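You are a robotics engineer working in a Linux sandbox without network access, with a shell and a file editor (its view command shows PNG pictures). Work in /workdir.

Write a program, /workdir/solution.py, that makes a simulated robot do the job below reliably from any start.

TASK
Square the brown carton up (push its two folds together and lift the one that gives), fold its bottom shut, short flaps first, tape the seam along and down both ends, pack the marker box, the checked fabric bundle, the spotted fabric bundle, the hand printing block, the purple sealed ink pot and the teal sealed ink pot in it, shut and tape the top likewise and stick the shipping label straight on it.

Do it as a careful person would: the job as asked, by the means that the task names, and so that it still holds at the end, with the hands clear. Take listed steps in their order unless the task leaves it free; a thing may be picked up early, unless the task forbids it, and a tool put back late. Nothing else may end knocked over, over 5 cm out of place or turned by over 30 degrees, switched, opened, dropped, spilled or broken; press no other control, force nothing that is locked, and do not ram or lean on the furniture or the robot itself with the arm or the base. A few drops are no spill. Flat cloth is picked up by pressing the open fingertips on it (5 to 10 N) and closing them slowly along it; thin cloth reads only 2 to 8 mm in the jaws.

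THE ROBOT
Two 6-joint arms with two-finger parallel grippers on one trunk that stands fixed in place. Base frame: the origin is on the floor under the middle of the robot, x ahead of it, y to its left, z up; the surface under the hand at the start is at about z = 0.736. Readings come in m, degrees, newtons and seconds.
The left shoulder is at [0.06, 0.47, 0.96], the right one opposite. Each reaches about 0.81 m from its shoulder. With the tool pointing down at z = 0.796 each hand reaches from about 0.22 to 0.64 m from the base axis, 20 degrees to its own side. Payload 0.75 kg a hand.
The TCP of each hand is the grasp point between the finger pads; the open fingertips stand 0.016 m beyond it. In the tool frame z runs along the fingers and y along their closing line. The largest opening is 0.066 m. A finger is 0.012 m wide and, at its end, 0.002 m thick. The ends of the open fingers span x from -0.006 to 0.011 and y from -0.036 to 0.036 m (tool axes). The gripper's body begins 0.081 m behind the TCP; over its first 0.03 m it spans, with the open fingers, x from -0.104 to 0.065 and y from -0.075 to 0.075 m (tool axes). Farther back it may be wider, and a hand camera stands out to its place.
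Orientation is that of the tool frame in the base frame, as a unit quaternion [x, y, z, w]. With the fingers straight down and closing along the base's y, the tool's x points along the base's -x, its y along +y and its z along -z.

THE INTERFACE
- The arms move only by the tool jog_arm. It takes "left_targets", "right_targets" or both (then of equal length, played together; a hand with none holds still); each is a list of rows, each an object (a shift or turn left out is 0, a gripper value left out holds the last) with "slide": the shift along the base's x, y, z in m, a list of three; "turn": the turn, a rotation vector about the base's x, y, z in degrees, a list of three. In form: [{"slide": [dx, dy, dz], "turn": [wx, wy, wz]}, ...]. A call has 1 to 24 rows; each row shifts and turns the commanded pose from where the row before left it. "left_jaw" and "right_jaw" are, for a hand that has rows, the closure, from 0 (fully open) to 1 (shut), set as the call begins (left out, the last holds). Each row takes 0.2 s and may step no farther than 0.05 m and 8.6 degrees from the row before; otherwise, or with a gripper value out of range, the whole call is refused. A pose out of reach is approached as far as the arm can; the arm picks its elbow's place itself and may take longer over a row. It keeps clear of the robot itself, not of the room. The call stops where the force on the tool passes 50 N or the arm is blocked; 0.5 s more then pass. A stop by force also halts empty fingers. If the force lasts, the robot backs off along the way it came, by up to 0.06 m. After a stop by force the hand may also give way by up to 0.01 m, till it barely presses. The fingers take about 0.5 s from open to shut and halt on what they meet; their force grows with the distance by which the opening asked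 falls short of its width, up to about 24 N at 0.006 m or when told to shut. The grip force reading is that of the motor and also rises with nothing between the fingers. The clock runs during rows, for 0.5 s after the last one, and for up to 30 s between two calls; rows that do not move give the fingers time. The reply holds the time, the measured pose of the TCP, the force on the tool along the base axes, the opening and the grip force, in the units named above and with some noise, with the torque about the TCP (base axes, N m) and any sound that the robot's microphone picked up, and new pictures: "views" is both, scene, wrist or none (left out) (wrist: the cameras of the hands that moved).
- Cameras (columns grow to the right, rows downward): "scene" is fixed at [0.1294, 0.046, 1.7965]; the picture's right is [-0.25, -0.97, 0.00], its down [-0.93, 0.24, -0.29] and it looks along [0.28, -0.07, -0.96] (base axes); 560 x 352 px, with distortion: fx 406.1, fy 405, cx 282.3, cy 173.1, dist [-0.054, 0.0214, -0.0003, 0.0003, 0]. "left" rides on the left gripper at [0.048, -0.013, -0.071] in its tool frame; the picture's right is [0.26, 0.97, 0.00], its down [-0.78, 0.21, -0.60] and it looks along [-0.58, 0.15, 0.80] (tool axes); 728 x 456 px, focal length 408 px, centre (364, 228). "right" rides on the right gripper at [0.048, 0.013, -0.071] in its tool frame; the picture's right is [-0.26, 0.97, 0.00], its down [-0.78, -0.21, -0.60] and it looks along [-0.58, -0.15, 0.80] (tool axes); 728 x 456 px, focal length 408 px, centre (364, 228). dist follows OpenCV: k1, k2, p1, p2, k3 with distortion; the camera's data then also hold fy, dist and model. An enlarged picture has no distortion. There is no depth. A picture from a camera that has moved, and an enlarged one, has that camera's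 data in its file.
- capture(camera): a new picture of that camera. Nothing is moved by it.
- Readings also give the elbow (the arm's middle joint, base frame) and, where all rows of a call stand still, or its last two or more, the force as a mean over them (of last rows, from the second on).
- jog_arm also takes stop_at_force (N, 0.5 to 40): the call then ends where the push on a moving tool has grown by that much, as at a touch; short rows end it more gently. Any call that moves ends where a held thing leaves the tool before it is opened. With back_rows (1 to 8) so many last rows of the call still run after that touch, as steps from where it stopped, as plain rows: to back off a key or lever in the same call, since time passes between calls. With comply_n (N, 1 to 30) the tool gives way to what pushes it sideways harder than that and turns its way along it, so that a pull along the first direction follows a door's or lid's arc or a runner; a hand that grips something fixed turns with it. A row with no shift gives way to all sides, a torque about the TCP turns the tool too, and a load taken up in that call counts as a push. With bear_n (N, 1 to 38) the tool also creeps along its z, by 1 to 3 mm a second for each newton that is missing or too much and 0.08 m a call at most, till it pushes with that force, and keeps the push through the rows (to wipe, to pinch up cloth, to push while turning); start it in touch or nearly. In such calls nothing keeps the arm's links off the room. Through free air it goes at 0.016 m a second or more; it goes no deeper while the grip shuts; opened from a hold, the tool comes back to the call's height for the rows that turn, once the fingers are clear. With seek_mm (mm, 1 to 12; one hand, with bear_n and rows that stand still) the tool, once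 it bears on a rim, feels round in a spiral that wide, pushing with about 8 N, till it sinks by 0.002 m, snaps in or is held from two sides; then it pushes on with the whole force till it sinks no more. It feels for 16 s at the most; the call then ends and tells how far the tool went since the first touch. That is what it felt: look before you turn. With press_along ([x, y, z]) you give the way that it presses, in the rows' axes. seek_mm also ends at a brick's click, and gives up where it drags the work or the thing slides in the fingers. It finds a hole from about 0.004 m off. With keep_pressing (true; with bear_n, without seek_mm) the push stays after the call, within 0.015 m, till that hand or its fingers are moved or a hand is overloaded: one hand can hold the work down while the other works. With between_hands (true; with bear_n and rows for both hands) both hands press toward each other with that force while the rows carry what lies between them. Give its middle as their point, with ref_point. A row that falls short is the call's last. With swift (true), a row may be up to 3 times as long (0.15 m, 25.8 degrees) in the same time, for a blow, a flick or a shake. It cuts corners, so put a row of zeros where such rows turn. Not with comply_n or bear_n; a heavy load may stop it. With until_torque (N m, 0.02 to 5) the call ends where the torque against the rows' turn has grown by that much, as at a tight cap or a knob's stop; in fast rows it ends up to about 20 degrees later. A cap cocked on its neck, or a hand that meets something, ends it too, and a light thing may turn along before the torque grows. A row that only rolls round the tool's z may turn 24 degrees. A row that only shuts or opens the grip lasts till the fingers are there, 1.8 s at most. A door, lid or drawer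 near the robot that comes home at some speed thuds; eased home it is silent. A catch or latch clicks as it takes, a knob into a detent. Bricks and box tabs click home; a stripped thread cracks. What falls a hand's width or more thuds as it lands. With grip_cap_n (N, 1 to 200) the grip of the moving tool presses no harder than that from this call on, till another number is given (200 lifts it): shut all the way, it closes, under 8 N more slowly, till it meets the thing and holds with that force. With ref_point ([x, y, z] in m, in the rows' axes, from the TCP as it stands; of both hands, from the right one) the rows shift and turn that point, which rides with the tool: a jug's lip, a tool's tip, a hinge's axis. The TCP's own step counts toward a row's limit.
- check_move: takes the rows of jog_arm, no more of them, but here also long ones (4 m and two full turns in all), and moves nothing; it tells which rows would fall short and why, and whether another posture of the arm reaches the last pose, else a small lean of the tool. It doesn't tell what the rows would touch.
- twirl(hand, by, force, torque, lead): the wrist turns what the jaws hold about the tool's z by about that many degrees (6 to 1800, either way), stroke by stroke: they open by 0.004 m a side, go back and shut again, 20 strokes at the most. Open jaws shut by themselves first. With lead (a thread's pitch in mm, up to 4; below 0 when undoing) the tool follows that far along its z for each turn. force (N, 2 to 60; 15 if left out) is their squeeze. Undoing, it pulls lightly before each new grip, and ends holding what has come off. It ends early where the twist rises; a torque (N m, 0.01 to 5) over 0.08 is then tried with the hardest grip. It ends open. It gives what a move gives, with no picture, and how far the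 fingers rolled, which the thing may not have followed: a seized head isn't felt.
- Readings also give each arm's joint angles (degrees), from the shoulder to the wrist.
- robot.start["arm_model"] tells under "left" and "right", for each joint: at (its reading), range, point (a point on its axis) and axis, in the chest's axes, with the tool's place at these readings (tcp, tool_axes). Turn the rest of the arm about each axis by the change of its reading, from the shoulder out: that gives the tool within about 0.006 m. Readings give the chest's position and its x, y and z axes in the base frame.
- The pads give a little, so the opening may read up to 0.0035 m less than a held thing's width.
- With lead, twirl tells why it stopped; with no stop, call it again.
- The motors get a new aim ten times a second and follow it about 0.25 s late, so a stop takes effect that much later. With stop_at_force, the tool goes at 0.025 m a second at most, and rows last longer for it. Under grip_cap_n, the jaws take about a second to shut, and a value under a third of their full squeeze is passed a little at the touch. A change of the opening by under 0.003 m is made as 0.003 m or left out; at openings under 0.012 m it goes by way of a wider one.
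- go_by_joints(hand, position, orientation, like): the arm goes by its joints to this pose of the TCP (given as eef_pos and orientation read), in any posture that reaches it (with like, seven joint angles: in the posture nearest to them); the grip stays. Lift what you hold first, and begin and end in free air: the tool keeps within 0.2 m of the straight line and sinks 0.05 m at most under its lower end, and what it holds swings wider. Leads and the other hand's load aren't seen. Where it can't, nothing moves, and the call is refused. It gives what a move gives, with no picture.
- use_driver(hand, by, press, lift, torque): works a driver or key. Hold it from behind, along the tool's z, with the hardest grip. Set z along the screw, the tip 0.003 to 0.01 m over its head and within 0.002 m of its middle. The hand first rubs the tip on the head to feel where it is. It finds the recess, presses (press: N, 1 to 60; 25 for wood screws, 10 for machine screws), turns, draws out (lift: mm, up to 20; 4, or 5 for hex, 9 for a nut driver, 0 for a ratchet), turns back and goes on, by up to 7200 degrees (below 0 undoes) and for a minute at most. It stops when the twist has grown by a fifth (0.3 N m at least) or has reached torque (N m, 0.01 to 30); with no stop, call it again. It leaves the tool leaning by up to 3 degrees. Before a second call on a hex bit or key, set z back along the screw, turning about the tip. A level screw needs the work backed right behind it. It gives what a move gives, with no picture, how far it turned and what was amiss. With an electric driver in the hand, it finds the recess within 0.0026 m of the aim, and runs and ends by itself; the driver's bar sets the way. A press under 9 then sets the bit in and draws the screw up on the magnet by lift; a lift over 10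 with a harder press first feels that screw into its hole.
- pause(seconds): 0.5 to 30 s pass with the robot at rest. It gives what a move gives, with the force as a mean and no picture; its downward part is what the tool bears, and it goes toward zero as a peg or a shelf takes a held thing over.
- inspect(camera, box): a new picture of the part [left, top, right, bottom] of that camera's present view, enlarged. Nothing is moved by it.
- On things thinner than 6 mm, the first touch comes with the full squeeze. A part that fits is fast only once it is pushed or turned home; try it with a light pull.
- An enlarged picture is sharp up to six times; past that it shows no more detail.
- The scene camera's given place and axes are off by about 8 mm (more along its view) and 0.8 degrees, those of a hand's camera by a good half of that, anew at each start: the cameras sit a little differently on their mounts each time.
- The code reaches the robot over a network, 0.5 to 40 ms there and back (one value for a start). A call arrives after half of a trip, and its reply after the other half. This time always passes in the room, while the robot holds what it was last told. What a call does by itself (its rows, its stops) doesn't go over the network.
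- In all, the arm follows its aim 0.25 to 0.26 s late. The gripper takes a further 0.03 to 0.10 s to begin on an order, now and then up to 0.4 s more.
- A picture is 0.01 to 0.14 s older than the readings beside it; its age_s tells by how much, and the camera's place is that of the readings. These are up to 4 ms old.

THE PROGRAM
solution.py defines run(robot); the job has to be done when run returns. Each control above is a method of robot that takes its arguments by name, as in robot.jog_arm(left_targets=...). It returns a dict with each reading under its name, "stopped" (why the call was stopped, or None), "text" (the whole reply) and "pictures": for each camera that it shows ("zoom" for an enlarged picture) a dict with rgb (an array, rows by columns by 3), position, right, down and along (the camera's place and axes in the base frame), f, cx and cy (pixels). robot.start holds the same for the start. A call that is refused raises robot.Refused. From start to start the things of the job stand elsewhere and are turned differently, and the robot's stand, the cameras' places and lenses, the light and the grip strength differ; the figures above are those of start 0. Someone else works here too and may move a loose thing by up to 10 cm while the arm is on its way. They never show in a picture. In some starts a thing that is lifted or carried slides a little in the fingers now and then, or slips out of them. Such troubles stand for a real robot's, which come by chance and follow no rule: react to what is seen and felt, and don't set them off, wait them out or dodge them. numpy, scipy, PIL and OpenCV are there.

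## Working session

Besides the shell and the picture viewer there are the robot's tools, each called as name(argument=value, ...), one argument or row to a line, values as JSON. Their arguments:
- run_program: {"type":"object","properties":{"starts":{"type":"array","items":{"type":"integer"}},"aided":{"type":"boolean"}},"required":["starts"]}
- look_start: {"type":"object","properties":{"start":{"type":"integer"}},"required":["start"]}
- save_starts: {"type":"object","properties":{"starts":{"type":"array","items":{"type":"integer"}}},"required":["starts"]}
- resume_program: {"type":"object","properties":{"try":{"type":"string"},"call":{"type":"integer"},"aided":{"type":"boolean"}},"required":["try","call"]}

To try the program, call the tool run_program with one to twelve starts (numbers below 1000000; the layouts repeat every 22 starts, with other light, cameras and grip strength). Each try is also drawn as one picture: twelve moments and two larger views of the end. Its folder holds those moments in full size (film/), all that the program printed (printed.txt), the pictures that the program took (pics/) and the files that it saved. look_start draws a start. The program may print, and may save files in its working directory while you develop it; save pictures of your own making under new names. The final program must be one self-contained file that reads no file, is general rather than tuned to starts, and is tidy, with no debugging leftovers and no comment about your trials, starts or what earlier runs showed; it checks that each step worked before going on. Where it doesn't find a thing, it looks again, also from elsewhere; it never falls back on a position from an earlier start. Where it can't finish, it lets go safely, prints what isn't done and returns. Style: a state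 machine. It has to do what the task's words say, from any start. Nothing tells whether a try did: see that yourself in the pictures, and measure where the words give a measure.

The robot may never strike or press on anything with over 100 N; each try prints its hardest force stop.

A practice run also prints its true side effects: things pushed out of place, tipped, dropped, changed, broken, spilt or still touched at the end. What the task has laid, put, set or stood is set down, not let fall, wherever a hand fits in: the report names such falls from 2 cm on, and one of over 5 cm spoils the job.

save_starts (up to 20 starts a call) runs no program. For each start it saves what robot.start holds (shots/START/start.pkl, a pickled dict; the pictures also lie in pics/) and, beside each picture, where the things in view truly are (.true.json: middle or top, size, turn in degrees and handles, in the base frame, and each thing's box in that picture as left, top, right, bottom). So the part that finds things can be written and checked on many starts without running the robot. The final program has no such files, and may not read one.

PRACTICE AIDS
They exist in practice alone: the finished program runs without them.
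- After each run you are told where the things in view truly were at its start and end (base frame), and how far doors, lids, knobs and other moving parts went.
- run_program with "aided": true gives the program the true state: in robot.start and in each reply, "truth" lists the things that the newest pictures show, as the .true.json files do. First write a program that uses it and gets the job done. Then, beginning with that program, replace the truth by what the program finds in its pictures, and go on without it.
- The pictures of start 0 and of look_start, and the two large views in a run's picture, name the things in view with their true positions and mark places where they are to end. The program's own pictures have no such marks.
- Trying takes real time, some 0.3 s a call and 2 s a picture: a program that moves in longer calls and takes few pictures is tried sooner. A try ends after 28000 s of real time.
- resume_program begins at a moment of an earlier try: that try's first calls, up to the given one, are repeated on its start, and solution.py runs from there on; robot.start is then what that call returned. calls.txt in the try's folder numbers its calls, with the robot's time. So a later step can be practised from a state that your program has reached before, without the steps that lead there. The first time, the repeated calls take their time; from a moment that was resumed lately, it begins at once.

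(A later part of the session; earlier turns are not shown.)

```bash
cd /workdir && wc -l src/*.py && cat src/60_job.py | sed -n 1,460p
```

```text
  225 src/10_geometry.py
  326 src/20_rig.py
  164 src/30_calibration.py
  124 src/40_sight.py
   86 src/45_things.py
  166 src/50_carton.py
  882 src/60_job.py
 1973 total


# ----------------------------------------------------------------- the job

FOLDING_Y = -0.045


def lifted(side, pose, height):
    """A hand's pose that much higher, drawn in toward the shoulder if need be."""
    wrist = pose.at(0, 0, -HAND) + height * UP - shoulder(side)
    surplus = max(norm(level(wrist)) - math.sqrt(0.575 ** 2 - wrist[2] ** 2), 0)
    return pose.moved(height * UP - surplus * unit(level(wrist)))


def raised(side, q, height):
    """The same for a posture, with the wrist's joints unchanged."""
    return np.r_[posture(side, lifted(side, tool_pose(side, q), height))[:3], q[3:]]


class Job:
    """A state machine: each state is a method that does one step, checks it and returns the next state."""

    def __init__(self, robot):
        self.rig = Rig(robot)
        self.left, self.right = self.rig.arms
        self.goods, self.gun, self.label = goods(), tape_gun(), shipping_label()
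        self.table = TABLE
        self.edge = self.carton = self.crease_site = self.standing_sites = self.taping_sites = None
        self.gun_in_hand = self.gun_rest = self.pick = self.slant = None
        self.crease_strength = 1.1
        self.tries = Counter()

    def run(self):
        state = self.get_ready
        while state:
            state = self.step(state)

    def step(self, state):
        try:
            return state()
        except Trouble as trouble:
            print(f"{state.__name__}: {trouble}")
            self.tries[state.__name__] += 1
            return self.remedy(state) if self.tries[state.__name__] < 4 else None

    def remedy(self, state):
        if state in (self.take_good, self.draw_good_near, self.stow_good):
            return self.leave_good

    # ---- looking

    def park(self, *arms):
        for arm in arms:
            arm.relax()
        self.rig.swing({arm: PARKED for arm in arms})

    def rise(self, arm, height=0.23):
        """Raise a hand's fingertips straight up to a height above the table."""
        arm.relax()
        track = [arm.goal_q]
        for _ in np.arange(arm.goal.at(*TIP)[2], self.table + height, 0.015):
            q = joints_for(arm.side, lifted(arm.side, tool_pose(arm.side, track[-1]), 0.015), track[-1])[0]
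            track.append(q if ease(q) > -3 and np.abs(q - track[-1]).max() < 8 else raised(arm.side, track[-1], 0.015))
        self.rig.play({arm: track})

    def withdraw(self, *arms):
        """Let go, back away and park, one hand after the other."""
        for arm in arms:
            arm.relax()
            if np.abs(arm.goal_q - PARKED).max() > 5:
                self.rig.grip({arm: min(arm.opening + 0.016, WIDE)}, grip_cap_n=200)
                clear = arm.goal.moved(0.01 * UP - 0.04 * arm.goal.R[:, 2])
                if ease(joints_for(arm.side, clear, arm.goal_q)[0]) > -6:
                    self.rig.move({arm: clear}, speed=0.05)
                self.rise(arm, 0.32)
                self.park(arm)
            self.rig.go_by_joints(arm, PARKED)

    def views_of_table(self, arm, near):
        """One view after another: from above, then from a free hand in other postures."""
        if near:
            yield self.rig.overlook(near.p, 0.2)
        for y in (0.35, 0, 0.6, -0.35):
            yield self.rig.overlook(vec(0.48, y * arm.side, self.table), 0.26)
        for q in SURVEY[[13, 4, 12, 6]]:
            self.rig.swing({arm: q})
            view = self.rig.look(arm)
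            self.park(arm)
            yield view

    def find(self, thing, arm, height=0.0):
        for view in self.views_of_table(arm, thing.pose):
            pose = thing.search(view, arm.table + height)
            if pose:
                close = self.rig.overlook(pose.at(*thing.middle), 0.07 + norm(thing.high - thing.low) / 2)
                thing.pose = thing.refine([view, close], pose)
                return
        raise Trouble(f"the {thing.name} is not to be seen")

    @staticmethod
    def confirm(thing, view, within=0.012):
        """Make sure, with a hand about to take a thing, that it still lies where it was seen."""
        pose = thing.refine([view], thing.pose)
        shift = norm(pose.at(*thing.middle) - thing.pose.at(*thing.middle))
        if share(view, thing.colours, outline(view, thing.at(pose))) < 0.2 or shift > within:
            raise Trouble(f"the {thing.name} has been moved")

    def confirm_carton(self, folds=OPEN_FLAPS):
        """The same for the carton, however it stands or lies."""
        middle = self.carton.middle
        view = self.rig.overlook(middle, 0.25)

        def pieces(x, y, yaw):
            return self.carton._replace(pose=self.carton.pose.swung(middle, UP, yaw).moved(vec(x, y, 0))).pieces(folds)

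        x, y, yaw = fit([view], CARD, pieces, (0, 0, 0), (0.01, 0.01, 4), stiffness=100)
        if math.hypot(x, y) > 0.009 or abs(yaw) > 4:
            raise Trouble("the carton has been moved")

    def check_carton(self, view, pieces):
        region = outline(view, pieces)
        bare = cv2.erode(np.uint8(view.painted("table")), np.ones((7, 7), np.uint8))
        if share(view, CARD, region) < 0.3 or bare[region > 0].mean() > 0.03:
            raise Trouble("the carton is not as it should be")

    def see_flat_carton(self):
        view = self.rig.overlook(vec(0.45, 0, self.table), 0.4)
        spots = blobs(view, ("card",), self.table, 0.35)
        if not len(spots):
            raise Trouble("the carton is not to be seen")
        x, y, yaw = fit([view], ("card",), lambda *place: flat_carton(*place, self.table), (*spots[0, :2], 0), (0.03, 0.03, 12))
        self.carton = Carton(lying(x, y, self.table, yaw, 2), 2, False)
        self.check_carton(view, self.carton.pieces())
        return view

    def see_lying_carton(self, middle, *corner):
        def carton(x, y, yaw, corner=90):
            return Carton(lying(x, y, self.table, yaw, max(corner, 2)), max(corner, 2), self.carton.upright)

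        view = self.rig.overlook(middle, 0.28)
        self.carton = carton(*fit([view], CARD, lambda *numbers: carton(*numbers).pieces(),
                                  (*middle[:2], 0, *corner), (0.02, 0.02, 6, 8)[:3 + len(corner)]))
        self.check_carton(view, self.carton.pieces())

    def see_carton(self, folds=OPEN_FLAPS, sheared=False):
        """Find the standing carton near where it was."""
        def carton(x, y, yaw, corner=90):
            return Carton(placed(x, y, self.table, yaw), corner, self.carton.upright)

        view, count = self.rig.overlook(self.carton.middle, 0.23), 3 + sheared
        if sheared:
            self.carton = max(map(self.carton.sheared, range(15, 100, 5)),
                              key=lambda option: np.vdot(view.evidence(CARD), outline(view, option.pieces(folds))))
        guess, steps = (*self.carton.pose.p[:2], self.carton.pose.yaw, self.carton.corner), (0.012, 0.012, 5, 6)
        self.carton = carton(*fit([view], CARD, lambda *numbers: carton(*numbers).pieces(folds), guess[:count], steps[:count]))
        self.check_carton(view, self.carton.pieces(folds))
        return view

    # ---- getting ready

    def get_ready(self):
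        rig = self.rig
        for arm in rig.arms:
            rig.go_by_joints(arm, PARKED)
        hand_views = calibrate(rig)
        view = self.see_flat_carton()
        guess = (*self.carton.middle[:2], bearing(-self.carton.pose.R[:, 2]), TABLE)
        self.table = fit([view] + hand_views[6:12] + hand_views[20:26], ("card",), flat_carton, guess, (0.004, 0.004, 1, 0.006))[3] + 0.002
        self.left.table = self.right.table = self.table
        self.edge = table_edge(view, self.table)
        return self.take_stock

    def take_stock(self):
        """Find all things, and choose where the carton is to stand."""
        for thing in self.goods:
            self.find(thing, self.left)
        self.find(self.gun, self.right, GUN_HEIGHT)
        self.find(self.label, self.right, LABEL_HEIGHT)
        edge = self.edge.at(0, -self.edge.p[1] - 0.08, 0)[0]
        ahead = np.clip(edge + 0.075, 0.41, 0.45) - shoulder(-1)[0]
        self.taping_sites = []
        for reach in (0.548, 0.575):
            aside = min(math.sqrt(reach ** 2 - ahead ** 2), 0.43)
            self.taping_sites.append(placed(*(shoulder(-1)[:2] + (ahead, aside)), self.table, atan2(aside, ahead)))

        def room(y):
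            crease = vec(0.475, y, self.table + BOARD)
            folds = crease + np.array(list(itertools.product(np.linspace(-0.14, 0.14, 15), (-2 * HALF_WIDE, 2 * HALF_LONG), [0])))
            return min(self.room(folds), self.room_at_folds(crease, 0), 0.03) - 0.01 * abs(y + 0.05)

        self.crease_site = vec(0.475, max(np.arange(-0.15, 0.03, 0.005), key=room), BOARD)
        ahead = np.clip(edge + 0.1, 0.385, 0.42)
        self.standing_sites = [placed(ahead, min(self.crease_site[1] - 0.01, FOLDING_Y), self.table, -4),
                               placed(ahead, 0.6 * (ahead - 0.385), self.table, 2)]
        return self.line_up

    def room(self, points, but=None):
        """How far some points keep from the loose things on the table."""
        return clearance(points, [piece for thing in (*self.goods, self.gun) if thing is not but for piece in thing.at(thing.pose)])

    def room_at_folds(self, crease, yaw):
        return self.room(np.vstack([pose.points(hand_points(WIDE)) for pose in straddle(crease, yaw, 2, 0.008)]))

    # ---- opening the carton

    def feel_table(self, poses):
        """Lower the outer fingertips onto the table and note its height for each hand."""
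        for depth in np.arange(0.003, 0.02, 0.0025):
            self.rig.move({arm: pose.moved(-depth * UP) for arm, pose in poses.items()}, speed=0.02)
            for arm in poses:
                arm.table = arm.pose.at(*arm.push_point)[2]
            poses = {arm: pose for arm, pose in poses.items() if arm.lag()[2] > -0.004}
            if not poses:
                break
        felt = [arm.table for arm in self.rig.arms]
        if poses or np.abs(np.subtract(felt, self.table)).max() > 0.0075:
            self.left.table = self.right.table = self.table
            raise Trouble("the fingers did not come down on the table")
        self.table = np.mean(felt)

    def at_folds(self, crease, yaw, corner=2, gap=0.0):
        return {arm: pose.moved(arm.table * UP) for arm, pose in zip(self.rig.arms, straddle(crease, yaw, corner, gap))}

    def squeeze(self, stations, force, seat=0, speed=0.06):
        """Push the folds together, and toward the crease that the carton rests on, while the hands go through
        stations (crease, yaw, corner); gives their distance."""
        arms, poses = self.rig.arms, [self.at_folds(*station) for station in stations]
        crease, yaw = stations[-1][:2]
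        for arm in arms:
            down_the_wall = unit(crease + arm.table * UP - poses[-1][arm].at(*arm.push_point))
            arm.push = seat * down_the_wall - arm.side * force * heading(yaw + 90)
        self.rig.move({arm: [pose[arm] for pose in poses] for arm in arms}, speed=speed)
        return norm(np.subtract(*(arm.pose.at(*arm.push_point) for arm in arms)))

    def line_up(self):
        """Take the flat carton between the hands, where they have room, and slide it straight before the robot."""
        rig, arms, site = self.rig, self.rig.arms, self.crease_site
        self.see_flat_carton()
        yaw = bearing(-self.carton.pose.R[:, 2])
        crease = level(self.carton.middle) - (HALF_LONG - HALF_WIDE) * heading(yaw + 90) + BOARD * UP

        def room(along):
            places = (crease + along * heading(yaw), yaw), (site + along * X, 0)
            return min(0.012, *(self.room_at_folds(p + self.table * UP, turn) for p, turn in places)) - 0.02 * abs(along)

        along = max(np.arange(-0.1, 0.041, 0.01), key=room)
        crease, end = crease + along * heading(yaw), site + along * X
        for arm in arms:
            arm.push_point = TIP + arm.side * WIDE / 2 * Y
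        over = self.at_folds(crease + 0.1 * UP, yaw, gap=0.008)
        rig.swing({arm: posture(arm.side, pose) for arm, pose in over.items()}, jaws=dict.fromkeys(arms, WIDE))
        rig.settle(*arms, within=0.002)
        self.confirm_carton()
        rig.move(self.at_folds(crease + 0.01 * UP, yaw, gap=0.008), speed=0.06)
        rig.settle(*arms)
        self.feel_table({arm: pose.moved((arm.table - pose.at(*arm.push_point)[2]) * UP) for arm, pose in over.items()})
        rig.move(self.at_folds(crease + 0.001 * UP, yaw, gap=0.008), speed=0.02)
        rig.move(self.at_folds(crease, yaw), speed=0.02)
        self.squeeze([(crease, yaw)], 4)
        span = self.squeeze([(crease + (end - crease) * done, yaw * (1 - done)) for done in np.linspace(0.2, 1, 5)], 4, speed=0.03)
        if abs(span - 2 * (HALF_LONG + HALF_WIDE)) > 0.009:
            raise Trouble("the carton is not between the hands")
        for arm in arms:
            arm.relax()
        for place in (end, site):
            rig.move(self.at_folds(place, 0, gap=0.005), speed=0.04)
        return self.square_up

    def square_up(self):
        """Push the two folds together, lift them until the carton is square, and lay it down again."""
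        rig, arms = self.rig, self.rig.arms

        def squeeze(corners, force, seat=0):
            return self.squeeze([(self.crease_site, 0, corner) for corner in corners], force, seat)

        rig.settle(*arms)
        flat = [squeeze([2], force) for force in (0, 6, 13, 19)][-1]
        for corner, force in ((5, 19), (7, 19), (10, 19), (14, 16), (18, 13)):
            squeeze([corner], force)
        if flat - squeeze([22], 10) < 0.003:
            squeeze([14, 7, 2], 5)
            raise Trouble("the folds do not give")
        squeeze([30, 38], 5, 5)
        for corners in ([50, 62], [70, 78], [87], [96], [87, 78], [64, 50, 40]):
            squeeze(corners, 2, 8)
            if any(arm.lag() @ unit(arm.push) < -0.008 for arm in arms):
                break
        for arm in arms:
            arm.relax()
        rig.move({arm: [arm.goal.moved(vec(0, 0.02 * arm.side, 0)), arm.goal.moved(vec(0, 0.06 * arm.side, 0.025))] for arm in arms}, speed=0.05)
        rig.move({arm: arm.goal.moved(0.13 * UP) for arm in arms})
        self.park(*arms)
        self.see_lying_carton(self.crease_site + vec(0, 0.05, self.table + 0.05), 30)
        return self.stand_up

    def stand_up(self):
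        """Take the lying carton by the upper flap of its near end and stand it on its far end."""
        rig, right = self.rig, self.right
        square = self.carton.sheared(90)
        pinch = square.back_pinch(-28)
        pinch = pinch.moved((square.back_pinch(0).p[2] - pinch.p[2]) * UP)
        before = pinch.moved(-0.055 * pinch.R[:, 2])
        rig.swing({right: posture(-1, before.moved(0.1 * UP), -1)}, jaws={right: 0.056})
        rig.move({right: before})
        self.confirm_carton()
        rig.move({right: pinch}, speed=0.08)
        rig.grip({right: SHUT})
        rig.move({right: square.back_pinch(-18)}, speed=0.05)
        self.check_pinch(right)
        site = self.standing_sites[self.carton.upright]
        site = site.moved((right.table - site.p[2]) * UP)
        rig.cross(right, standing_track(right.goal_q, self.carton, site))
        rig.settle(right)
        self.carton = square._replace(pose=site)
        rig.move({right: [self.carton.back_pinch(0).moved(height * UP) for height in (0.008, -0.002)]}, speed=0.03)
        rig.move({right: self.carton.back_pinch(-3).moved(max(-right.lag()[2], 0) * UP)}, speed=0.03)
        self.check_pinch(right)
        self.see_carton(sheared=not self.carton.upright)
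        return self.let_go if self.carton.upright else self.crease_walls

    def crease_walls(self):
        """The open tube springs back askew: shear it well past square by its long flaps, so that it stays open."""
        rig, left, right = self.rig, self.left, self.right
        start, back = self.carton, right.goal
        rig.swing({left: posture(1, start.front_pinch.moved(0.07 * UP), -1)}, jaws={left: 0.03})
        rig.settle(left)
        rig.move({left: start.front_pinch}, speed=0.06)
        rig.grip({left: SHUT})
        self.check_pinch(left)
        shift = (FOLDING_Y - start.sheared(90).pose.p[1]) * Y
        for corners, shares, force in (((58, 74, 90), (0.3, 0.65, 1), 1.4), ((105, 120, 134), (1, 1, 1), 2.6), ((115, 95, 75), (1, 1, 1), 0)):
            for arm in rig.arms:
                arm.push_point, arm.push = TIP, -arm.side * force * start.pose.R[:, 1]
            rig.move({left: [start.sheared(corner).front_pinch.moved(done * shift) for corner, done in zip(corners, shares)],
                      right: [back.moved(done * shift) for done in shares]}, speed=0.06)
        rig.grip({left: 0.03})
        rig.move({left: [left.goal.moved(vec(0, aside, 0.06)) for aside in (0.01, 0.16)]}, speed=0.1)
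        self.carton = start._replace(pose=start.pose.moved(shift))
        self.see_carton(sheared=True)
        if self.carton.corner < 52:
            raise Trouble("the carton does not stay open")
        return self.fold_left

    @staticmethod
    def check_pinch(arm):
        if not 0.0012 < arm.opening < 0.008:
            raise Trouble(f"the {arm.name} hand does not hold the flap")

    # ---- folding the flaps

    def bend(self, stroke, folds, brace=None):
        """Fold a flap with the force that its crease takes, while the other hand braces the carton against it."""
        arm = stroke.arm
        for fold in folds:
            outward, force = stroke.flap.outward(fold), stroke.force(fold) * self.crease_strength
            arm.push_point, arm.push = TIP + stroke.aside * Y, -force * outward
            goals, ways = {arm: stroke.pose(fold)}, {arm: -outward}
            if brace:
                brace.push_point, brace.push = brace.goal.local(stroke.point(fold)), force * level(outward)
                goals[brace], ways[brace] = brace.goal, level(outward)
            self.rig.move(goals, speed=0.04)
            lack = sum(hand.lag() @ way for hand, way in ways.items()) / sum((hand.give(way) for hand, way in ways.items()), 0.001)
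            self.crease_strength = np.clip(self.crease_strength + 0.6 * lack / stroke.force(max(fold, 20)), 0.55, 1.7)
        if brace:
            brace.relax()

    def brace(self):
        """Hold the standing carton by its back flap."""
        rig, right = self.rig, self.right
        self.see_carton(sheared=not self.carton.upright)
        pinch = self.carton.back_pinch(0)
        over = pinch.moved(self.carton.pose.R @ vec(0, -0.035, 0.06))
        rig.swing({right: posture(-1, over.moved(self.carton.pose.R @ vec(-0.03, -0.065, 0.01)))}, jaws={right: 0.046})
        rig.move({right: over}, speed=0.08)
        rig.settle(right, within=0.002)
        self.confirm_carton()
        rig.move({right: pinch}, speed=0.06)
        rig.grip({right: SHUT})
        self.check_pinch(right)
        return self.fold_left

    def fold_left(self):
        """Shut the left flap with the front finger, from so near the back wall that the push just squares the tube.
        The jaws then stand astride the back flap, and pinch it."""
        rig, left, right = self.rig, self.left, self.right
        self.carton = self.carton.sheared(90)
        flap = self.carton.flaps[LEFT]
        stroke = Stroke(left, flap, 0.05, HALF_WIDE - 0.016, pitched(flap.inward, STRADDLE), -0.019)
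        rig.swing({left: posture(1, stroke.pose(0, 0.04).moved(0.08 * UP), -1)}, jaws={left: -2 * stroke.aside})
        rig.move({left: stroke.pose(0, 0.04)}, speed=0.08)
        rig.settle(left)
        rig.move({left: stroke.pose(0)}, speed=0.05)
        self.bend(stroke, (5, 15, 30, 45, 60, 75), right)
        left.push = left.push * 0.6
        rig.move({left: stroke.pose(90), right: right.goal}, speed=0.04)
        rig.settle(left, within=0.002, gain=0.5)
        rig.grip({left: SHUT})
        self.check_pinch(left)
        left.relax()
        rig.grip({left: SHUT, right: 0.046})
        rig.move({right: [right.goal.moved(self.carton.pose.R @ shift) for shift in (vec(0, -0.035, 0.06), vec(-0.03, -0.1, 0.07))]}, speed=0.08)
        self.park(right)
        self.see_carton((80, 0, 0, 0), sheared=True)
        return self.fold_right

    def fold_right(self):
        """Shut the right flap, and lever the back flap over both short ones so that it holds them down."""
        rig, left, right, axes = self.rig, self.left, self.right, self.carton.pose.R
        stroke = Stroke(right, self.carton.flaps[RIGHT], 0.06, 0.02, axes @ pitched(Y, 64))
        rig.swing({right: posture(-1, stroke.pose(0, 0.02).moved(0.07 * UP))}, jaws={right: SHUT})
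        rig.move({right: [stroke.pose(0, 0.02), stroke.pose(0, 0.003)]}, speed=0.08)
        self.bend(stroke, (15, 30, 45, 60, 75, 88), left)
        back = self.carton.flaps[BACK]
        left.push_point, left.push, pinch = left.goal.local(back.hinge), -6 * UP, left.goal
        for fold, torque in ((20, 0.5), (LEVERED, 0.6)):
            left.twist = torque * back.axis
            rig.move({left: pinch.swung(back.hinge, back.axis, fold)}, speed=0.04)
        self.check_pinch(left)
        right.relax()
        rig.move({right: [right.goal.moved(axes @ shift) for shift in (vec(0, -0.02, 0.025), vec(-0.01, -0.08, 0.04), vec(-0.01, -0.08, 0.11))]}, speed=0.08)
        return self.carry_over

    def carry_over(self):
        """Carry the carton by its long flaps to where the tape gun can get round it."""
        rig, left, right = self.rig, self.left, self.right
        self.see_carton((88, 88, LEVERED, 0))
        site, pinch = self.taping_sites[self.carton.upright], self.carton.pinch(-1)
        rig.move({right: pinch.moved(0.06 * UP)}, jaws={right: 0.036})
        rig.move({right: pinch}, speed=0.06)
        rig.grip({right: SHUT})
        self.check_pinch(right)
        start = self.carton.pose
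        site = site.moved((start.p[2] - site.p[2]) * UP)
        way = [start.toward(site, done).moved(0.008 * UP) for done in np.linspace(0, 1, 7)] + [site]
        left.relax()
        rig.move({arm: [pose.then(start.inverse().then(arm.goal)) for pose in way] for arm in rig.arms}, speed=0.05)
        left.relax(-6 * UP)
        rig.hold(left)
        self.check_pinch(left)
        rig.grip({right: 0.036})
        rig.move({right: [right.goal.moved(0.055 * UP), right.goal.moved(site.R @ vec(-0.04, 0, 0.055))]}, speed=0.08)
        self.carton = self.carton._replace(pose=site)
        self.see_carton((88, 88, LEVERED, 0))
        return self.fold_front

    def fold_front(self):
        """Shut the front flap with one finger; the other one then backs the front wall."""
        rig, left, right = self.rig, self.left, self.right
        stroke = Stroke(right, self.carton.flaps[FRONT], 0.055, -0.04, self.carton.pose.R @ rot(Y, -20) @ pitched(Y, 30), -WIDE / 2)
        rig.move({right: [stroke.pose(0, 0.03).moved(0.04 * UP), stroke.pose(0, 0.02), stroke.pose(0, 0.002)]}, speed=0.1, jaws={right: WIDE})
        self.bend(stroke, range(15, 91, 15), left)
        right.relax(-15 * UP)
        rig.hold(left, right, rows=2)
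        return self.fold_back

    def fold_back(self):
        """Let the back flap go, shut it from outside and hold both long flaps down with the left hand."""
        rig, left, right = self.rig, self.left, self.right
        back = self.carton.flaps[BACK]
        rig.move({left: left.goal.swung(back.hinge, back.axis, 22 - LEVERED)}, speed=0.05)
```

```bash
cd /workdir && sed -n 460,900p src/60_job.py
```

```text
        rig.move({left: left.goal.swung(back.hinge, back.axis, 22 - LEVERED)}, speed=0.05)
        rig.grip({left: 0.036})
        rig.move({left: [left.goal.moved(self.carton.pose.R @ vec(-0.012, 0.075, height)) for height in (0.04, 0.07)]}, speed=0.08)
        self.see_carton((90, 90, 21, 90))
        axes = self.carton.pose.R
        stroke = Stroke(left, self.carton.flaps[BACK], 0.066, -0.05, axes @ pitched(-Y, 35), 0.019)
        rig.swing({left: posture(1, stroke.pose(15, 0.01).moved(axes @ vec(0, 0.16, 0.06)))}, speed=0.1)
        rig.move({left: [stroke.pose(15, 0.01).moved(axes @ vec(0, 0.05, 0.05)), stroke.pose(15, 0.01)]}, speed=0.08)
        self.bend(stroke, (45, 60, 75, 90))
        left.push_point = TIP
        left.relax(-15 * UP)
        right.relax()
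        rig.hold(left, right, rows=2)
        rig.move({right: right.goal.moved(axes @ vec(-0.03, -0.05, 0.08))})
        self.park(right)
        self.see_carton(SHUT_FLAPS)
        return self.take_gun

    # ---- taping

    def take_gun(self):
        rig, right = self.rig, self.right
        self.find(self.gun, right, GUN_HEIGHT)
        grip = self.gun.pose.then(GUN_GRIP)

        def merit(option):
            turn, bend = option
            postures = [posture(-1, grip.swung(grip.p, UP, turn).moved(height * UP), bend) for height in (0, 0.05)]
            return min(6, *(min(ease(q), 110 - abs(q[3] - 30)) for q in postures)) - 0.3 * abs(turn)

        turn, bend = max(itertools.product(range(-12, 13, 2), (1, -1)), key=merit)
        grip = grip.swung(grip.p, UP, turn)
        over = posture(-1, grip.moved(0.05 * UP), bend)
        rig.swing({right: raised(-1, over, 0.15)}, jaws={right: 0.045})
        rig.swing({right: over})
        rig.settle(right)
        self.confirm(self.gun, rig.look(right))
        rig.move({right: grip.moved(0.022 * UP)}, speed=0.05)
        rig.move({right: grip}, speed=0.012)
        rig.grip({right: SHUT})
        self.check_gun()
        self.gun_rest, self.gun_in_hand = over, gun_held()
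        rig.move({right: grip.moved(0.05 * UP)}, speed=0.05)
        rig.swing({right: raised(-1, over, 0.2)}, speed=0.12)
        return self.tape_near_end

    def see_gun_in_hand(self):
        """Show the gun to the left hand and to the camera above, and find how it sits in the fingers."""
        rig, right = self.rig, self.right
        rig.swing({right: posture(-1, self.gun_hand(-0.17, 0.025, 0).moved(0.03 * self.carton.pose.R[:, 0]))}, speed=0.1)
        self.check_gun()
        views = [rig.look(self.left), rig.overlook(right.pose.at(*self.gun_in_hand.p), 0.15)]

        def tape(*slip):
            return [right.pose.then(gun_held(*slip)).points(piece) for piece in GUN_TAPE]

        slip = fit(views, ("tape",), tape, (1.5, 0, 0), (3, 0.004, 0.002), stiffness=30, doubt=0.25)
        print("slip", slip)
        self.gun_in_hand = gun_held(*slip)

    def check_gun(self):
        if abs(self.right.opening - HANDLE) > 0.004:
            raise Trouble("the tape gun is not held by its handle")

    def gun_hand(self, y, z, lean):
        return self.carton.lid.then(gun_taping(y, z, lean)).then(self.gun_in_hand.inverse())

    def move_gun(self, *stations, push=(0, 0, 0), speed=0.05):
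        self.right.push_point, self.right.push = self.gun_in_hand.p, self.carton.pose.R @ vec(*push)
        self.rig.move({self.right: [self.gun_hand(*station) for station in stations]}, speed=speed)

    def lay_tape(self, start, end, toward, force):
        """Set the roller on the carton and roll it to another station; gives how often tape was heard to run off."""
        rig, right = self.rig, self.right
        way, before = vec(0, *np.subtract(end, start)[:2]), rig.sounds["rip"]
        for index, station in enumerate(np.linspace(start, end, round(norm(way) / 0.01) + 1)):
            if index == 0 or right.lag() @ self.carton.pose.R @ unit(way) > 0.014:
                self.move_gun(station - 0.009 * vec(*toward[1:], 0))
                rig.settle(right, within=0.002, gain=0.7)
            self.move_gun(station, push=force * (toward + 0.2 * unit(way) * (index > 0)), speed=0.03)
        return rig.sounds["rip"] - before

    def tape_near_end(self):
        self.see_gun_in_hand()
        wall = -HALF_LONG - BOARD - ROLLER
        self.move_gun((wall - 0.016, 0, -5))
        self.lay_tape((wall, -0.042, -5), (wall, -0.009, -5), Y, 5)
        self.move_gun((wall - 0.002, 0.02, -5))
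        return self.tape_seam

    def tape_seam(self):
        """Tape half of the seam, which then holds the flaps, and the rest with the left hand out of the way."""
        rig, left, lid = self.rig, self.left, self.carton.lid
        self.lay_tape((-0.108, ROLLER, -7), (0.01, ROLLER, -7), -UP, 6)
        steady = lid.then(touching(vec(0.058, 0.03, 0), UP, pitched(heading(-150), 42)))
        left.relax()
        rig.move({left: left.goal.moved(0.01 * UP)}, speed=0.03)
        rig.move({left: [left.goal.moved(lid.R @ vec(0.01, 0.05, 0.04)), steady.moved(0.015 * UP)]}, jaws={left: SHUT})
        rig.move({left: steady}, speed=0.04)
        left.push = -16 * UP
        rig.hold(left)
        self.move_gun((0.01, 0.04, -7))
        self.flip_wrist(self.gun_hand(0.01, 0.04, 14))
        self.lay_tape((0.015, ROLLER, 14), (0.114, ROLLER, 14), -UP, 6)
        return self.tape_far_end

    def flip_wrist(self, goal):
        """Bend the right wrist the other way while the roller stays put; its joints cannot roll the whole seam."""
        right, roller = self.right, self.gun_in_hand.p
        start, end = right.goal_q, posture(-1, goal, -1)
        roll = (start[3] + start[5] + end[3] + end[5]) / 2
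        bends = start[3:], (start[3], 8, roll - start[3]), (start[3], -8, roll - start[3]), (end[3], -8, roll - end[3]), end[3:]
        wrists = np.vstack([np.linspace(*bends[:2], 8), np.linspace(*bends[2:4], 20), np.linspace(*bends[3:], 8)])
        track = [np.r_[optimize.least_squares(lambda q: tool_pose(-1, np.r_[q, wrist]).at(*roller) - goal.at(*roller),
                                              start[:3]).x, wrist] for wrist in wrists]
        self.rig.play({right: track[:8]})
        self.rig.go_by_joints(right, track[8])
        self.rig.play({right: track[8:]})
        self.rig.settle(right)

    def tape_far_end(self):
        wall = HALF_LONG + BOARD + ROLLER
        self.move_gun((0.11, 0.02, 14), (wall + 0.004, 0.02, 25), (wall + 0.004, 0, 52))
        self.lay_tape((wall, -0.015, 55), (wall, -0.041, 55), -Y, 5)
        self.move_gun((wall, -0.038, 38), push=-2 * Y)
        self.move_gun((wall + 0.015, -0.04, 30), (wall + 0.015, 0.03, 25))
        self.move_gun((0.08, 0.1, 14), speed=0.1)
        return self.put_gun_back

    def put_gun_back(self):
        rig, left, right = self.rig, self.left, self.right
        left.relax()
        rig.move({left: [left.goal.moved(0.01 * UP), left.goal.moved(self.carton.pose.R @ vec(0, 0.05, 0.08))]}, speed=0.08)
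        over = self.gun_rest
        rig.swing({right: raised(-1, over, 0.2), left: PARKED}, speed=0.12)
        rig.swing({right: over}, speed=0.12)
        rig.settle(right)
        rig.move({right: right.goal.moved(-0.026 * UP)}, speed=0.04)
        rig.move({right: right.goal.moved(-0.019 * UP)}, speed=0.012)
        rig.grip({right: 0.045})
        rig.move({right: right.goal.moved(0.05 * UP)}, speed=0.08)
        rig.swing({right: raised(-1, over, 0.15)})
        self.park(right)
        return self.check_tape

    def check_tape(self):
        """All along the seam, the lid has to look different from the bare card on either side."""
        view, lid = self.see_carton(SHUT_FLAPS), self.carton.lid

        def shade(y, low, high):
            points = [(side * x, y + along, 0) for side in (1, -1) for x in np.linspace(low, high, 6) for along in (-0.003, 0, 0.003)]
            columns, rows = np.int32(view.project(lid.points(points))).T
            return np.median(view.shades[rows, columns], axis=0)

        contrast = [norm(shade(y, 0.004, 0.014) - shade(y, 0.045, 0.07)) for y in np.arange(-0.11, 0.111, 0.02)]
        print("   contrast", np.round(contrast, 2))
        if min(contrast) < 0.08:
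            raise Trouble("the tape does not cover the seam")
        return self.take_label if self.carton.upright else self.turn_straight

    # ---- turning the carton over

    def carry_between(self, hold, way, push, bend):
        """Take the carton between the hands, as `hold` places them, through a list of frames and let it go."""
        rig, arms = self.rig, self.rig.arms

        def hands(pose, gap=0.0):
            return {arm: hold(arm.side, pose, gap) for arm in arms}

        rig.swing({arm: posture(arm.side, pose, bend) for arm, pose in hands(way[0].moved(0.11 * UP), 0.03).items()})
        self.confirm_carton(SHUT_FLAPS)
        rig.move(hands(way[0], 0.015), speed=0.1)
        rig.settle(*arms, within=0.002)
        rig.move(hands(way[0]), speed=0.02)
        for pose in way:
            for arm in arms:
                arm.push_point, arm.push = TIP, arm.side * pose.R @ push
            rig.move(hands(pose), speed=0.04)
        for arm in arms:
            arm.relax()
        rig.move(hands(way[-1], 0.02), speed=0.03)
        rig.move(hands(way[-1].moved(0.1 * UP), 0.03))
        self.park(*arms)

    def turn_straight(self):
        """Turn the carton on the table until its front faces the robot."""
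        start, end = self.carton.pose, placed(self.standing_sites[0].p[0], -0.05, self.table, 8)
        self.rig.grip(dict.fromkeys(self.rig.arms, WIDE))
        self.carry_between(at_corners, [start.toward(end, done) for done in np.linspace(0, 1, 6)], -3 * heading(50), 1)
        self.carton = self.carton._replace(pose=end)
        self.see_carton(SHUT_FLAPS)
        return self.lay_over

    def lay_over(self):
        """Lift the carton between two fingertips near its front, so that it swings onto its back, and lay it down."""
        ahead, height = 0.064, 0.124
        start = self.carton.pose.then(placed(-ahead, 0, height, 0))
        end = placed(0.42, -0.05, self.table + HALF_WIDE + BOARD + ahead, 0)
        top = start.toward(end, 0.7)
        self.rig.grip(dict.fromkeys(self.rig.arms, SHUT))
        self.carry_between(at_ends, [start, top.moved((self.table + 0.21 - top.p[2]) * UP), end], -4.5 * Y, -1)
        self.carton = self.carton._replace(upright=True)
        self.see_lying_carton(end.at(TUBE / 2 - FLAP - height, 0, -ahead))
        return self.stand_up

    # ---- packing

    def let_go(self):
        rig, right = self.rig, self.right
        rig.grip({right: 0.046})
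        rig.move({right: [right.goal.moved(self.carton.pose.R @ shift) for shift in (vec(0, -0.035, 0.06), vec(-0.03, -0.1, 0.07))]}, speed=0.08)
        self.park(right)
        return self.take_good

    def best_grip(self, good, pose, grips):
        """Of some grips on a good at a pose, the hand's pose that is easiest and keeps clear, and its merit."""
        hand, carton = hand_points(good.gape), [np.vstack(self.carton.pieces())]

        def merit(grip):
            q, points = posture(1, grip), grip.points(hand)
            if ease(q) < -20:
                return -200
            room = min(self.room(points, good), clearance(points, carton) - 0.009, 0.004)
            return min(ease(q), 3) + 1500 * room - 25 * abs(grip.R[2, 1]) - 0.01 * abs(q[5] + 40)

        best = max((pose.then(placed(0, 0, 0, turn)).then(grip) for grip in grips for turn in range(0, 360, good.period)), key=merit)
        return best, merit(best)

    @property
    def above_pick(self):
        """Higher than the carton's flaps, and a little farther from them."""
        return lifted(1, self.pick.moved(0.1 * level(shoulder(1) - self.pick.p)), 0.235)

    def grip_good(self, grip):
        rig, left, good = self.rig, self.left, self.goods[0]
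        self.pick, over = grip, grip.moved(0.045 * UP)
        rig.swing({left: posture(1, self.above_pick)}, jaws={left: good.gape - 0.007 * (self.tries["take_good"] % 2)})
        rig.move({left: over})
        rig.settle(left)
        self.confirm(good, rig.look(left))
        for height in (0.028, 0.014, 0):
            rig.move({left: grip.moved(height * UP)}, speed=0.04)
            if left.lag()[2] < -0.008:
                raise Trouble(f"the fingers do not get down beside the {good.name}")
        rig.settle(left, within=0.002, tries=1)
        rig.grip({left: SHUT}, grip_cap_n=10)

    def take_good(self):
        rig, left, good = self.rig, self.left, self.goods[0]
        self.see_carton()
        self.find(good, left)
        grip = self.best_grip(good, good.pose, good.square_grips)[0]
        if ease(posture(1, grip)) < -2:
            return self.draw_good_near
        self.grip_good(grip)
        self.check_good()
        rig.move({left: grip.moved(0.045 * UP)}, speed=0.05)
        self.check_good()
        rig.move({left: self.above_pick}, speed=0.12)
        return self.stow_good

    def draw_good_near(self):
        """Take a good that lies too far off for a square grip any way at all, and slide it to a better place."""
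        rig, left, good = self.rig, self.left, self.goods[0]
        grip, start = self.best_grip(good, good.pose, good.far_grips)[0], good.pose
        body = np.array(list(itertools.product(*np.linspace(good.low, good.high, 5).T)))
        home = bearing(shoulder(1) - start.p)

        def hand(pose):
            return pose.then(start.inverse().then(grip))

        def merit(pose):
            swept = np.vstack([start.toward(pose, done).points(body) for done in (0.5, 1)])
            room = min(self.room(swept, good), clearance(swept, [np.vstack(self.carton.pieces())]), 0.008)
            return (self.best_grip(good, pose, [good.grip()])[1] + self.best_grip(good, pose, [start.inverse().then(grip)])[1]
                    + 1000 * room - 40 * norm(pose.p - start.p) - 0.02 * abs(wrap(pose.yaw - start.yaw)))

        shifts = [np.zeros(3)] + [length * heading(home + aside) for length in (0.025, 0.05, 0.08) for aside in (-50, 0, 50)]
        end = max((start.swung(start.p, UP, turn).moved(shift) for shift in shifts for turn in range(-45, 46, 15)), key=merit)
        self.grip_good(grip)
        rig.move({left: [hand(start.toward(end, done)).moved(0.002 * (done < 1) * UP) for done in (0, 0.33, 0.67, 1)]}, speed=0.04)
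        self.withdraw(left)
        self.find(good, left)
        if norm(good.pose.p - start.p) < 0.01 and abs(wrap(good.pose.yaw - start.yaw, good.period)) < 8:
            raise Trouble(f"the {good.name} cannot be drawn nearer")
        return self.take_good

    def leave_good(self):
        """Put back what the left hand still holds, and clear the view."""
        rig, left = self.rig, self.left
        if left.holds:
            if norm(left.goal.p - self.pick.p) > 0.06:
                self.rise(left)
                rig.swing({left: posture(1, self.above_pick)}, speed=0.12)
                rig.move({left: self.pick.moved(0.045 * UP)}, speed=0.12)
            rig.move({left: self.pick}, speed=0.04)
            rig.grip({left: self.goods[0].gape})
        self.withdraw(left)
        return self.take_good

    def check_good(self):
        if abs(self.left.opening - self.goods[0].width + 0.002) > 0.006:
            raise Trouble(f"the {self.goods[0].name} is not in the hand")

    def stow_good(self):
        rig, left, good, carton = self.rig, self.left, self.goods[0], self.carton.pose
        hand = carton.then(good.stowed())
        inward = carton.R @ (-0.25 * good.slot.p[1] * Y)
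        entry = tip_at(carton.at(0, 0.025 - good.along, 0.23), carton.R @ pitched(-Y, good.lean + 12))
        rig.swing({left: posture(1, entry)}, speed=0.12)
        self.confirm_carton()
        rig.move({left: hand.moved(inward + 0.12 * UP)}, speed=0.06)
        rig.settle(left)
        self.check_good()
        for height in (0.09, 0.07, 0.05, 0.03, 0.01):
            rig.move({left: hand.moved(inward * min(1, height / 0.1) + height * UP)}, speed=0.05)
            if height > 0.02 and left.lag()[2] < -0.01:
                raise Trouble("the hand does not go into the carton")
        rig.move({left: hand.moved(-0.001 * UP)}, speed=0.02)
        rig.settle(left, within=0.002, tries=1)
        self.check_good()
        rig.grip({left: good.width + 0.009}, grip_cap_n=200)
        rig.move({left: [hand.moved(inward * 0.5 + 0.05 * UP), hand.moved(inward + 0.12 * UP), entry]}, speed=0.07)
        self.park(left)
        self.goods.pop(0)
        self.tries.clear()
        return self.take_good if self.goods else self.brace

    # ---- labelling

    def take_label(self):
        """Pinch the end of the label that stands out from the feeder, and peel it off."""
        rig, right = self.rig, self.right
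        self.see_carton(SHUT_FLAPS)
        self.find(self.label, right, LABEL_HEIGHT)
        label = self.label.pose

        def before(slant, bend):
            return posture(-1, label.then(label_grip(slant).moved(-0.035 * heading(slant))), bend)

        self.slant, bend = max(itertools.product(range(55, 81, 5), (1, -1)),
                               key=lambda way: min(ease(before(*way)), 0) + 0.4 * way[0] - way[1])
        grip, near = label.then(label_grip(self.slant)), before(self.slant, bend)
        rig.swing({right: raised(-1, near, 0.2)}, jaws={right: 0.026})
        rig.swing({right: near})
        rig.settle(right)
        self.confirm(self.label, rig.overlook(label.p, 0.14), 0.004)
        rig.move({right: grip}, speed=0.04)
        rig.settle(right, tries=1)
        rig.grip({right: SHUT})
        rig.move({right: [grip.moved(label.R @ shift) for shift in (vec(-0.01, 0, 0.01), vec(-0.02, 0, 0.07))]}, speed=0.03)
        self.see_label_in_hand()
        rig.swing({right: raised(-1, right.goal_q, 0.19)}, speed=0.12)
        return self.lay_label

    def see_label_in_hand(self):
        """The hand's pose in the frame of the label that hangs from it."""
        grip = label_grip(self.slant)
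        held = self.right.pose.then(grip.inverse())
        view = self.rig.overlook(held.p, 0.12)

        def pieces(x, y, yaw):
            return [held.then(placed(x, y, 0, yaw)).points(piece) for piece in hanging_label()]

        x, y, yaw = fit([view], self.label.colours, pieces, (0, 0, 0), (0.005, 0.005, 5), doubt=0.4)
        if share(view, self.label.colours, outline(view, pieces(x, y, yaw))) < 0.5 or math.hypot(x, y) > 0.014:
            raise Trouble("the label does not hang from the fingers")
        return grip if math.hypot(x, y) < 0.004 and abs(yaw) < 3 else placed(x, y, 0, yaw).inverse().then(grip)

    @property
    def label_place(self):
        """On the front flap, along the seam; farther from the robot where the wrist needs the room."""
        return self.carton.lid.then(placed(-0.0445, 0.0018 * (self.slant - 80), 0, -90))

    def lay_label(self):
        """Let the hanging end of the label down on the carton, then the rest."""
        rig, right, place = self.rig, self.right, self.label_place
        way = [place.then(placed(*shift, 0)) for shift in ((0.013, 0.004, 0.07), (0.01, 0.004, 0.045), (0.001, 0.002, 0.025), (-0.003, 0.002, 0.011))]
        over = posture(-1, way[0].then(label_grip(self.slant)), -1)
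        rig.swing({right: raised(-1, over, 0.14)}, speed=0.15)
        rig.swing({right: over}, speed=0.1)
        rig.settle(right)
        self.confirm_carton(SHUT_FLAPS)
        grip = self.see_label_in_hand()
        rig.move({right: way[0].then(grip)}, speed=0.03)
        rig.settle(right)
        rig.move({right: [pose.then(grip) for pose in way[1:]]}, speed=0.025)
        return self.press_label

    def press_label(self):
        """Hold the label down while the right hand slips out, and press it on all over."""
        rig, left, right, place = self.rig, self.left, self.right, self.label_place

        def fingers(along, height=0.0):
            return place.then(touching(vec(along, 0, height), UP, pitched(heading(-20), 37)))

        def press(along):
            left.relax()
            rig.move({left: [left.goal.moved(0.006 * UP), fingers(along, 0.012)]}, speed=0.08)
            left.push_point, left.push = TIP, -8 * UP
            rig.move({left: fingers(along)}, speed=0.02)

        rig.swing({left: raised(1, posture(1, fingers(0.01)), 0.08)}, jaws={left: 0.03})
        press(0.01)
        rig.move({right: right.goal.moved(0.003 * UP)}, speed=0.01, jaws={right: 0.01})
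        rig.move({right: right.goal.moved(place.R @ vec(-0.012, -0.03, 0))}, speed=0.02)
        rig.move({right: right.goal.moved(place.R @ vec(0.02, -0.03, 0.12))}, speed=0.08)
        self.park(right)
        for along in (0.047, 0.029, -0.01, -0.029, -0.047):
            press(along)
        self.withdraw(left)
        return self.check_label

    def check_label(self):
        self.see_carton(SHUT_FLAPS)
        lid = self.carton.lid
        label = self.label.search(self.rig.overlook(lid.p, 0.16), lid.p[2], lid.p)
        if not label or abs(wrap(label.yaw - lid.yaw, 90)) > 6 or norm(label.p - self.label_place.p) > 0.03:
            raise Trouble("the label is not straight on the carton")


def run(robot):
    Job(robot).run()
```

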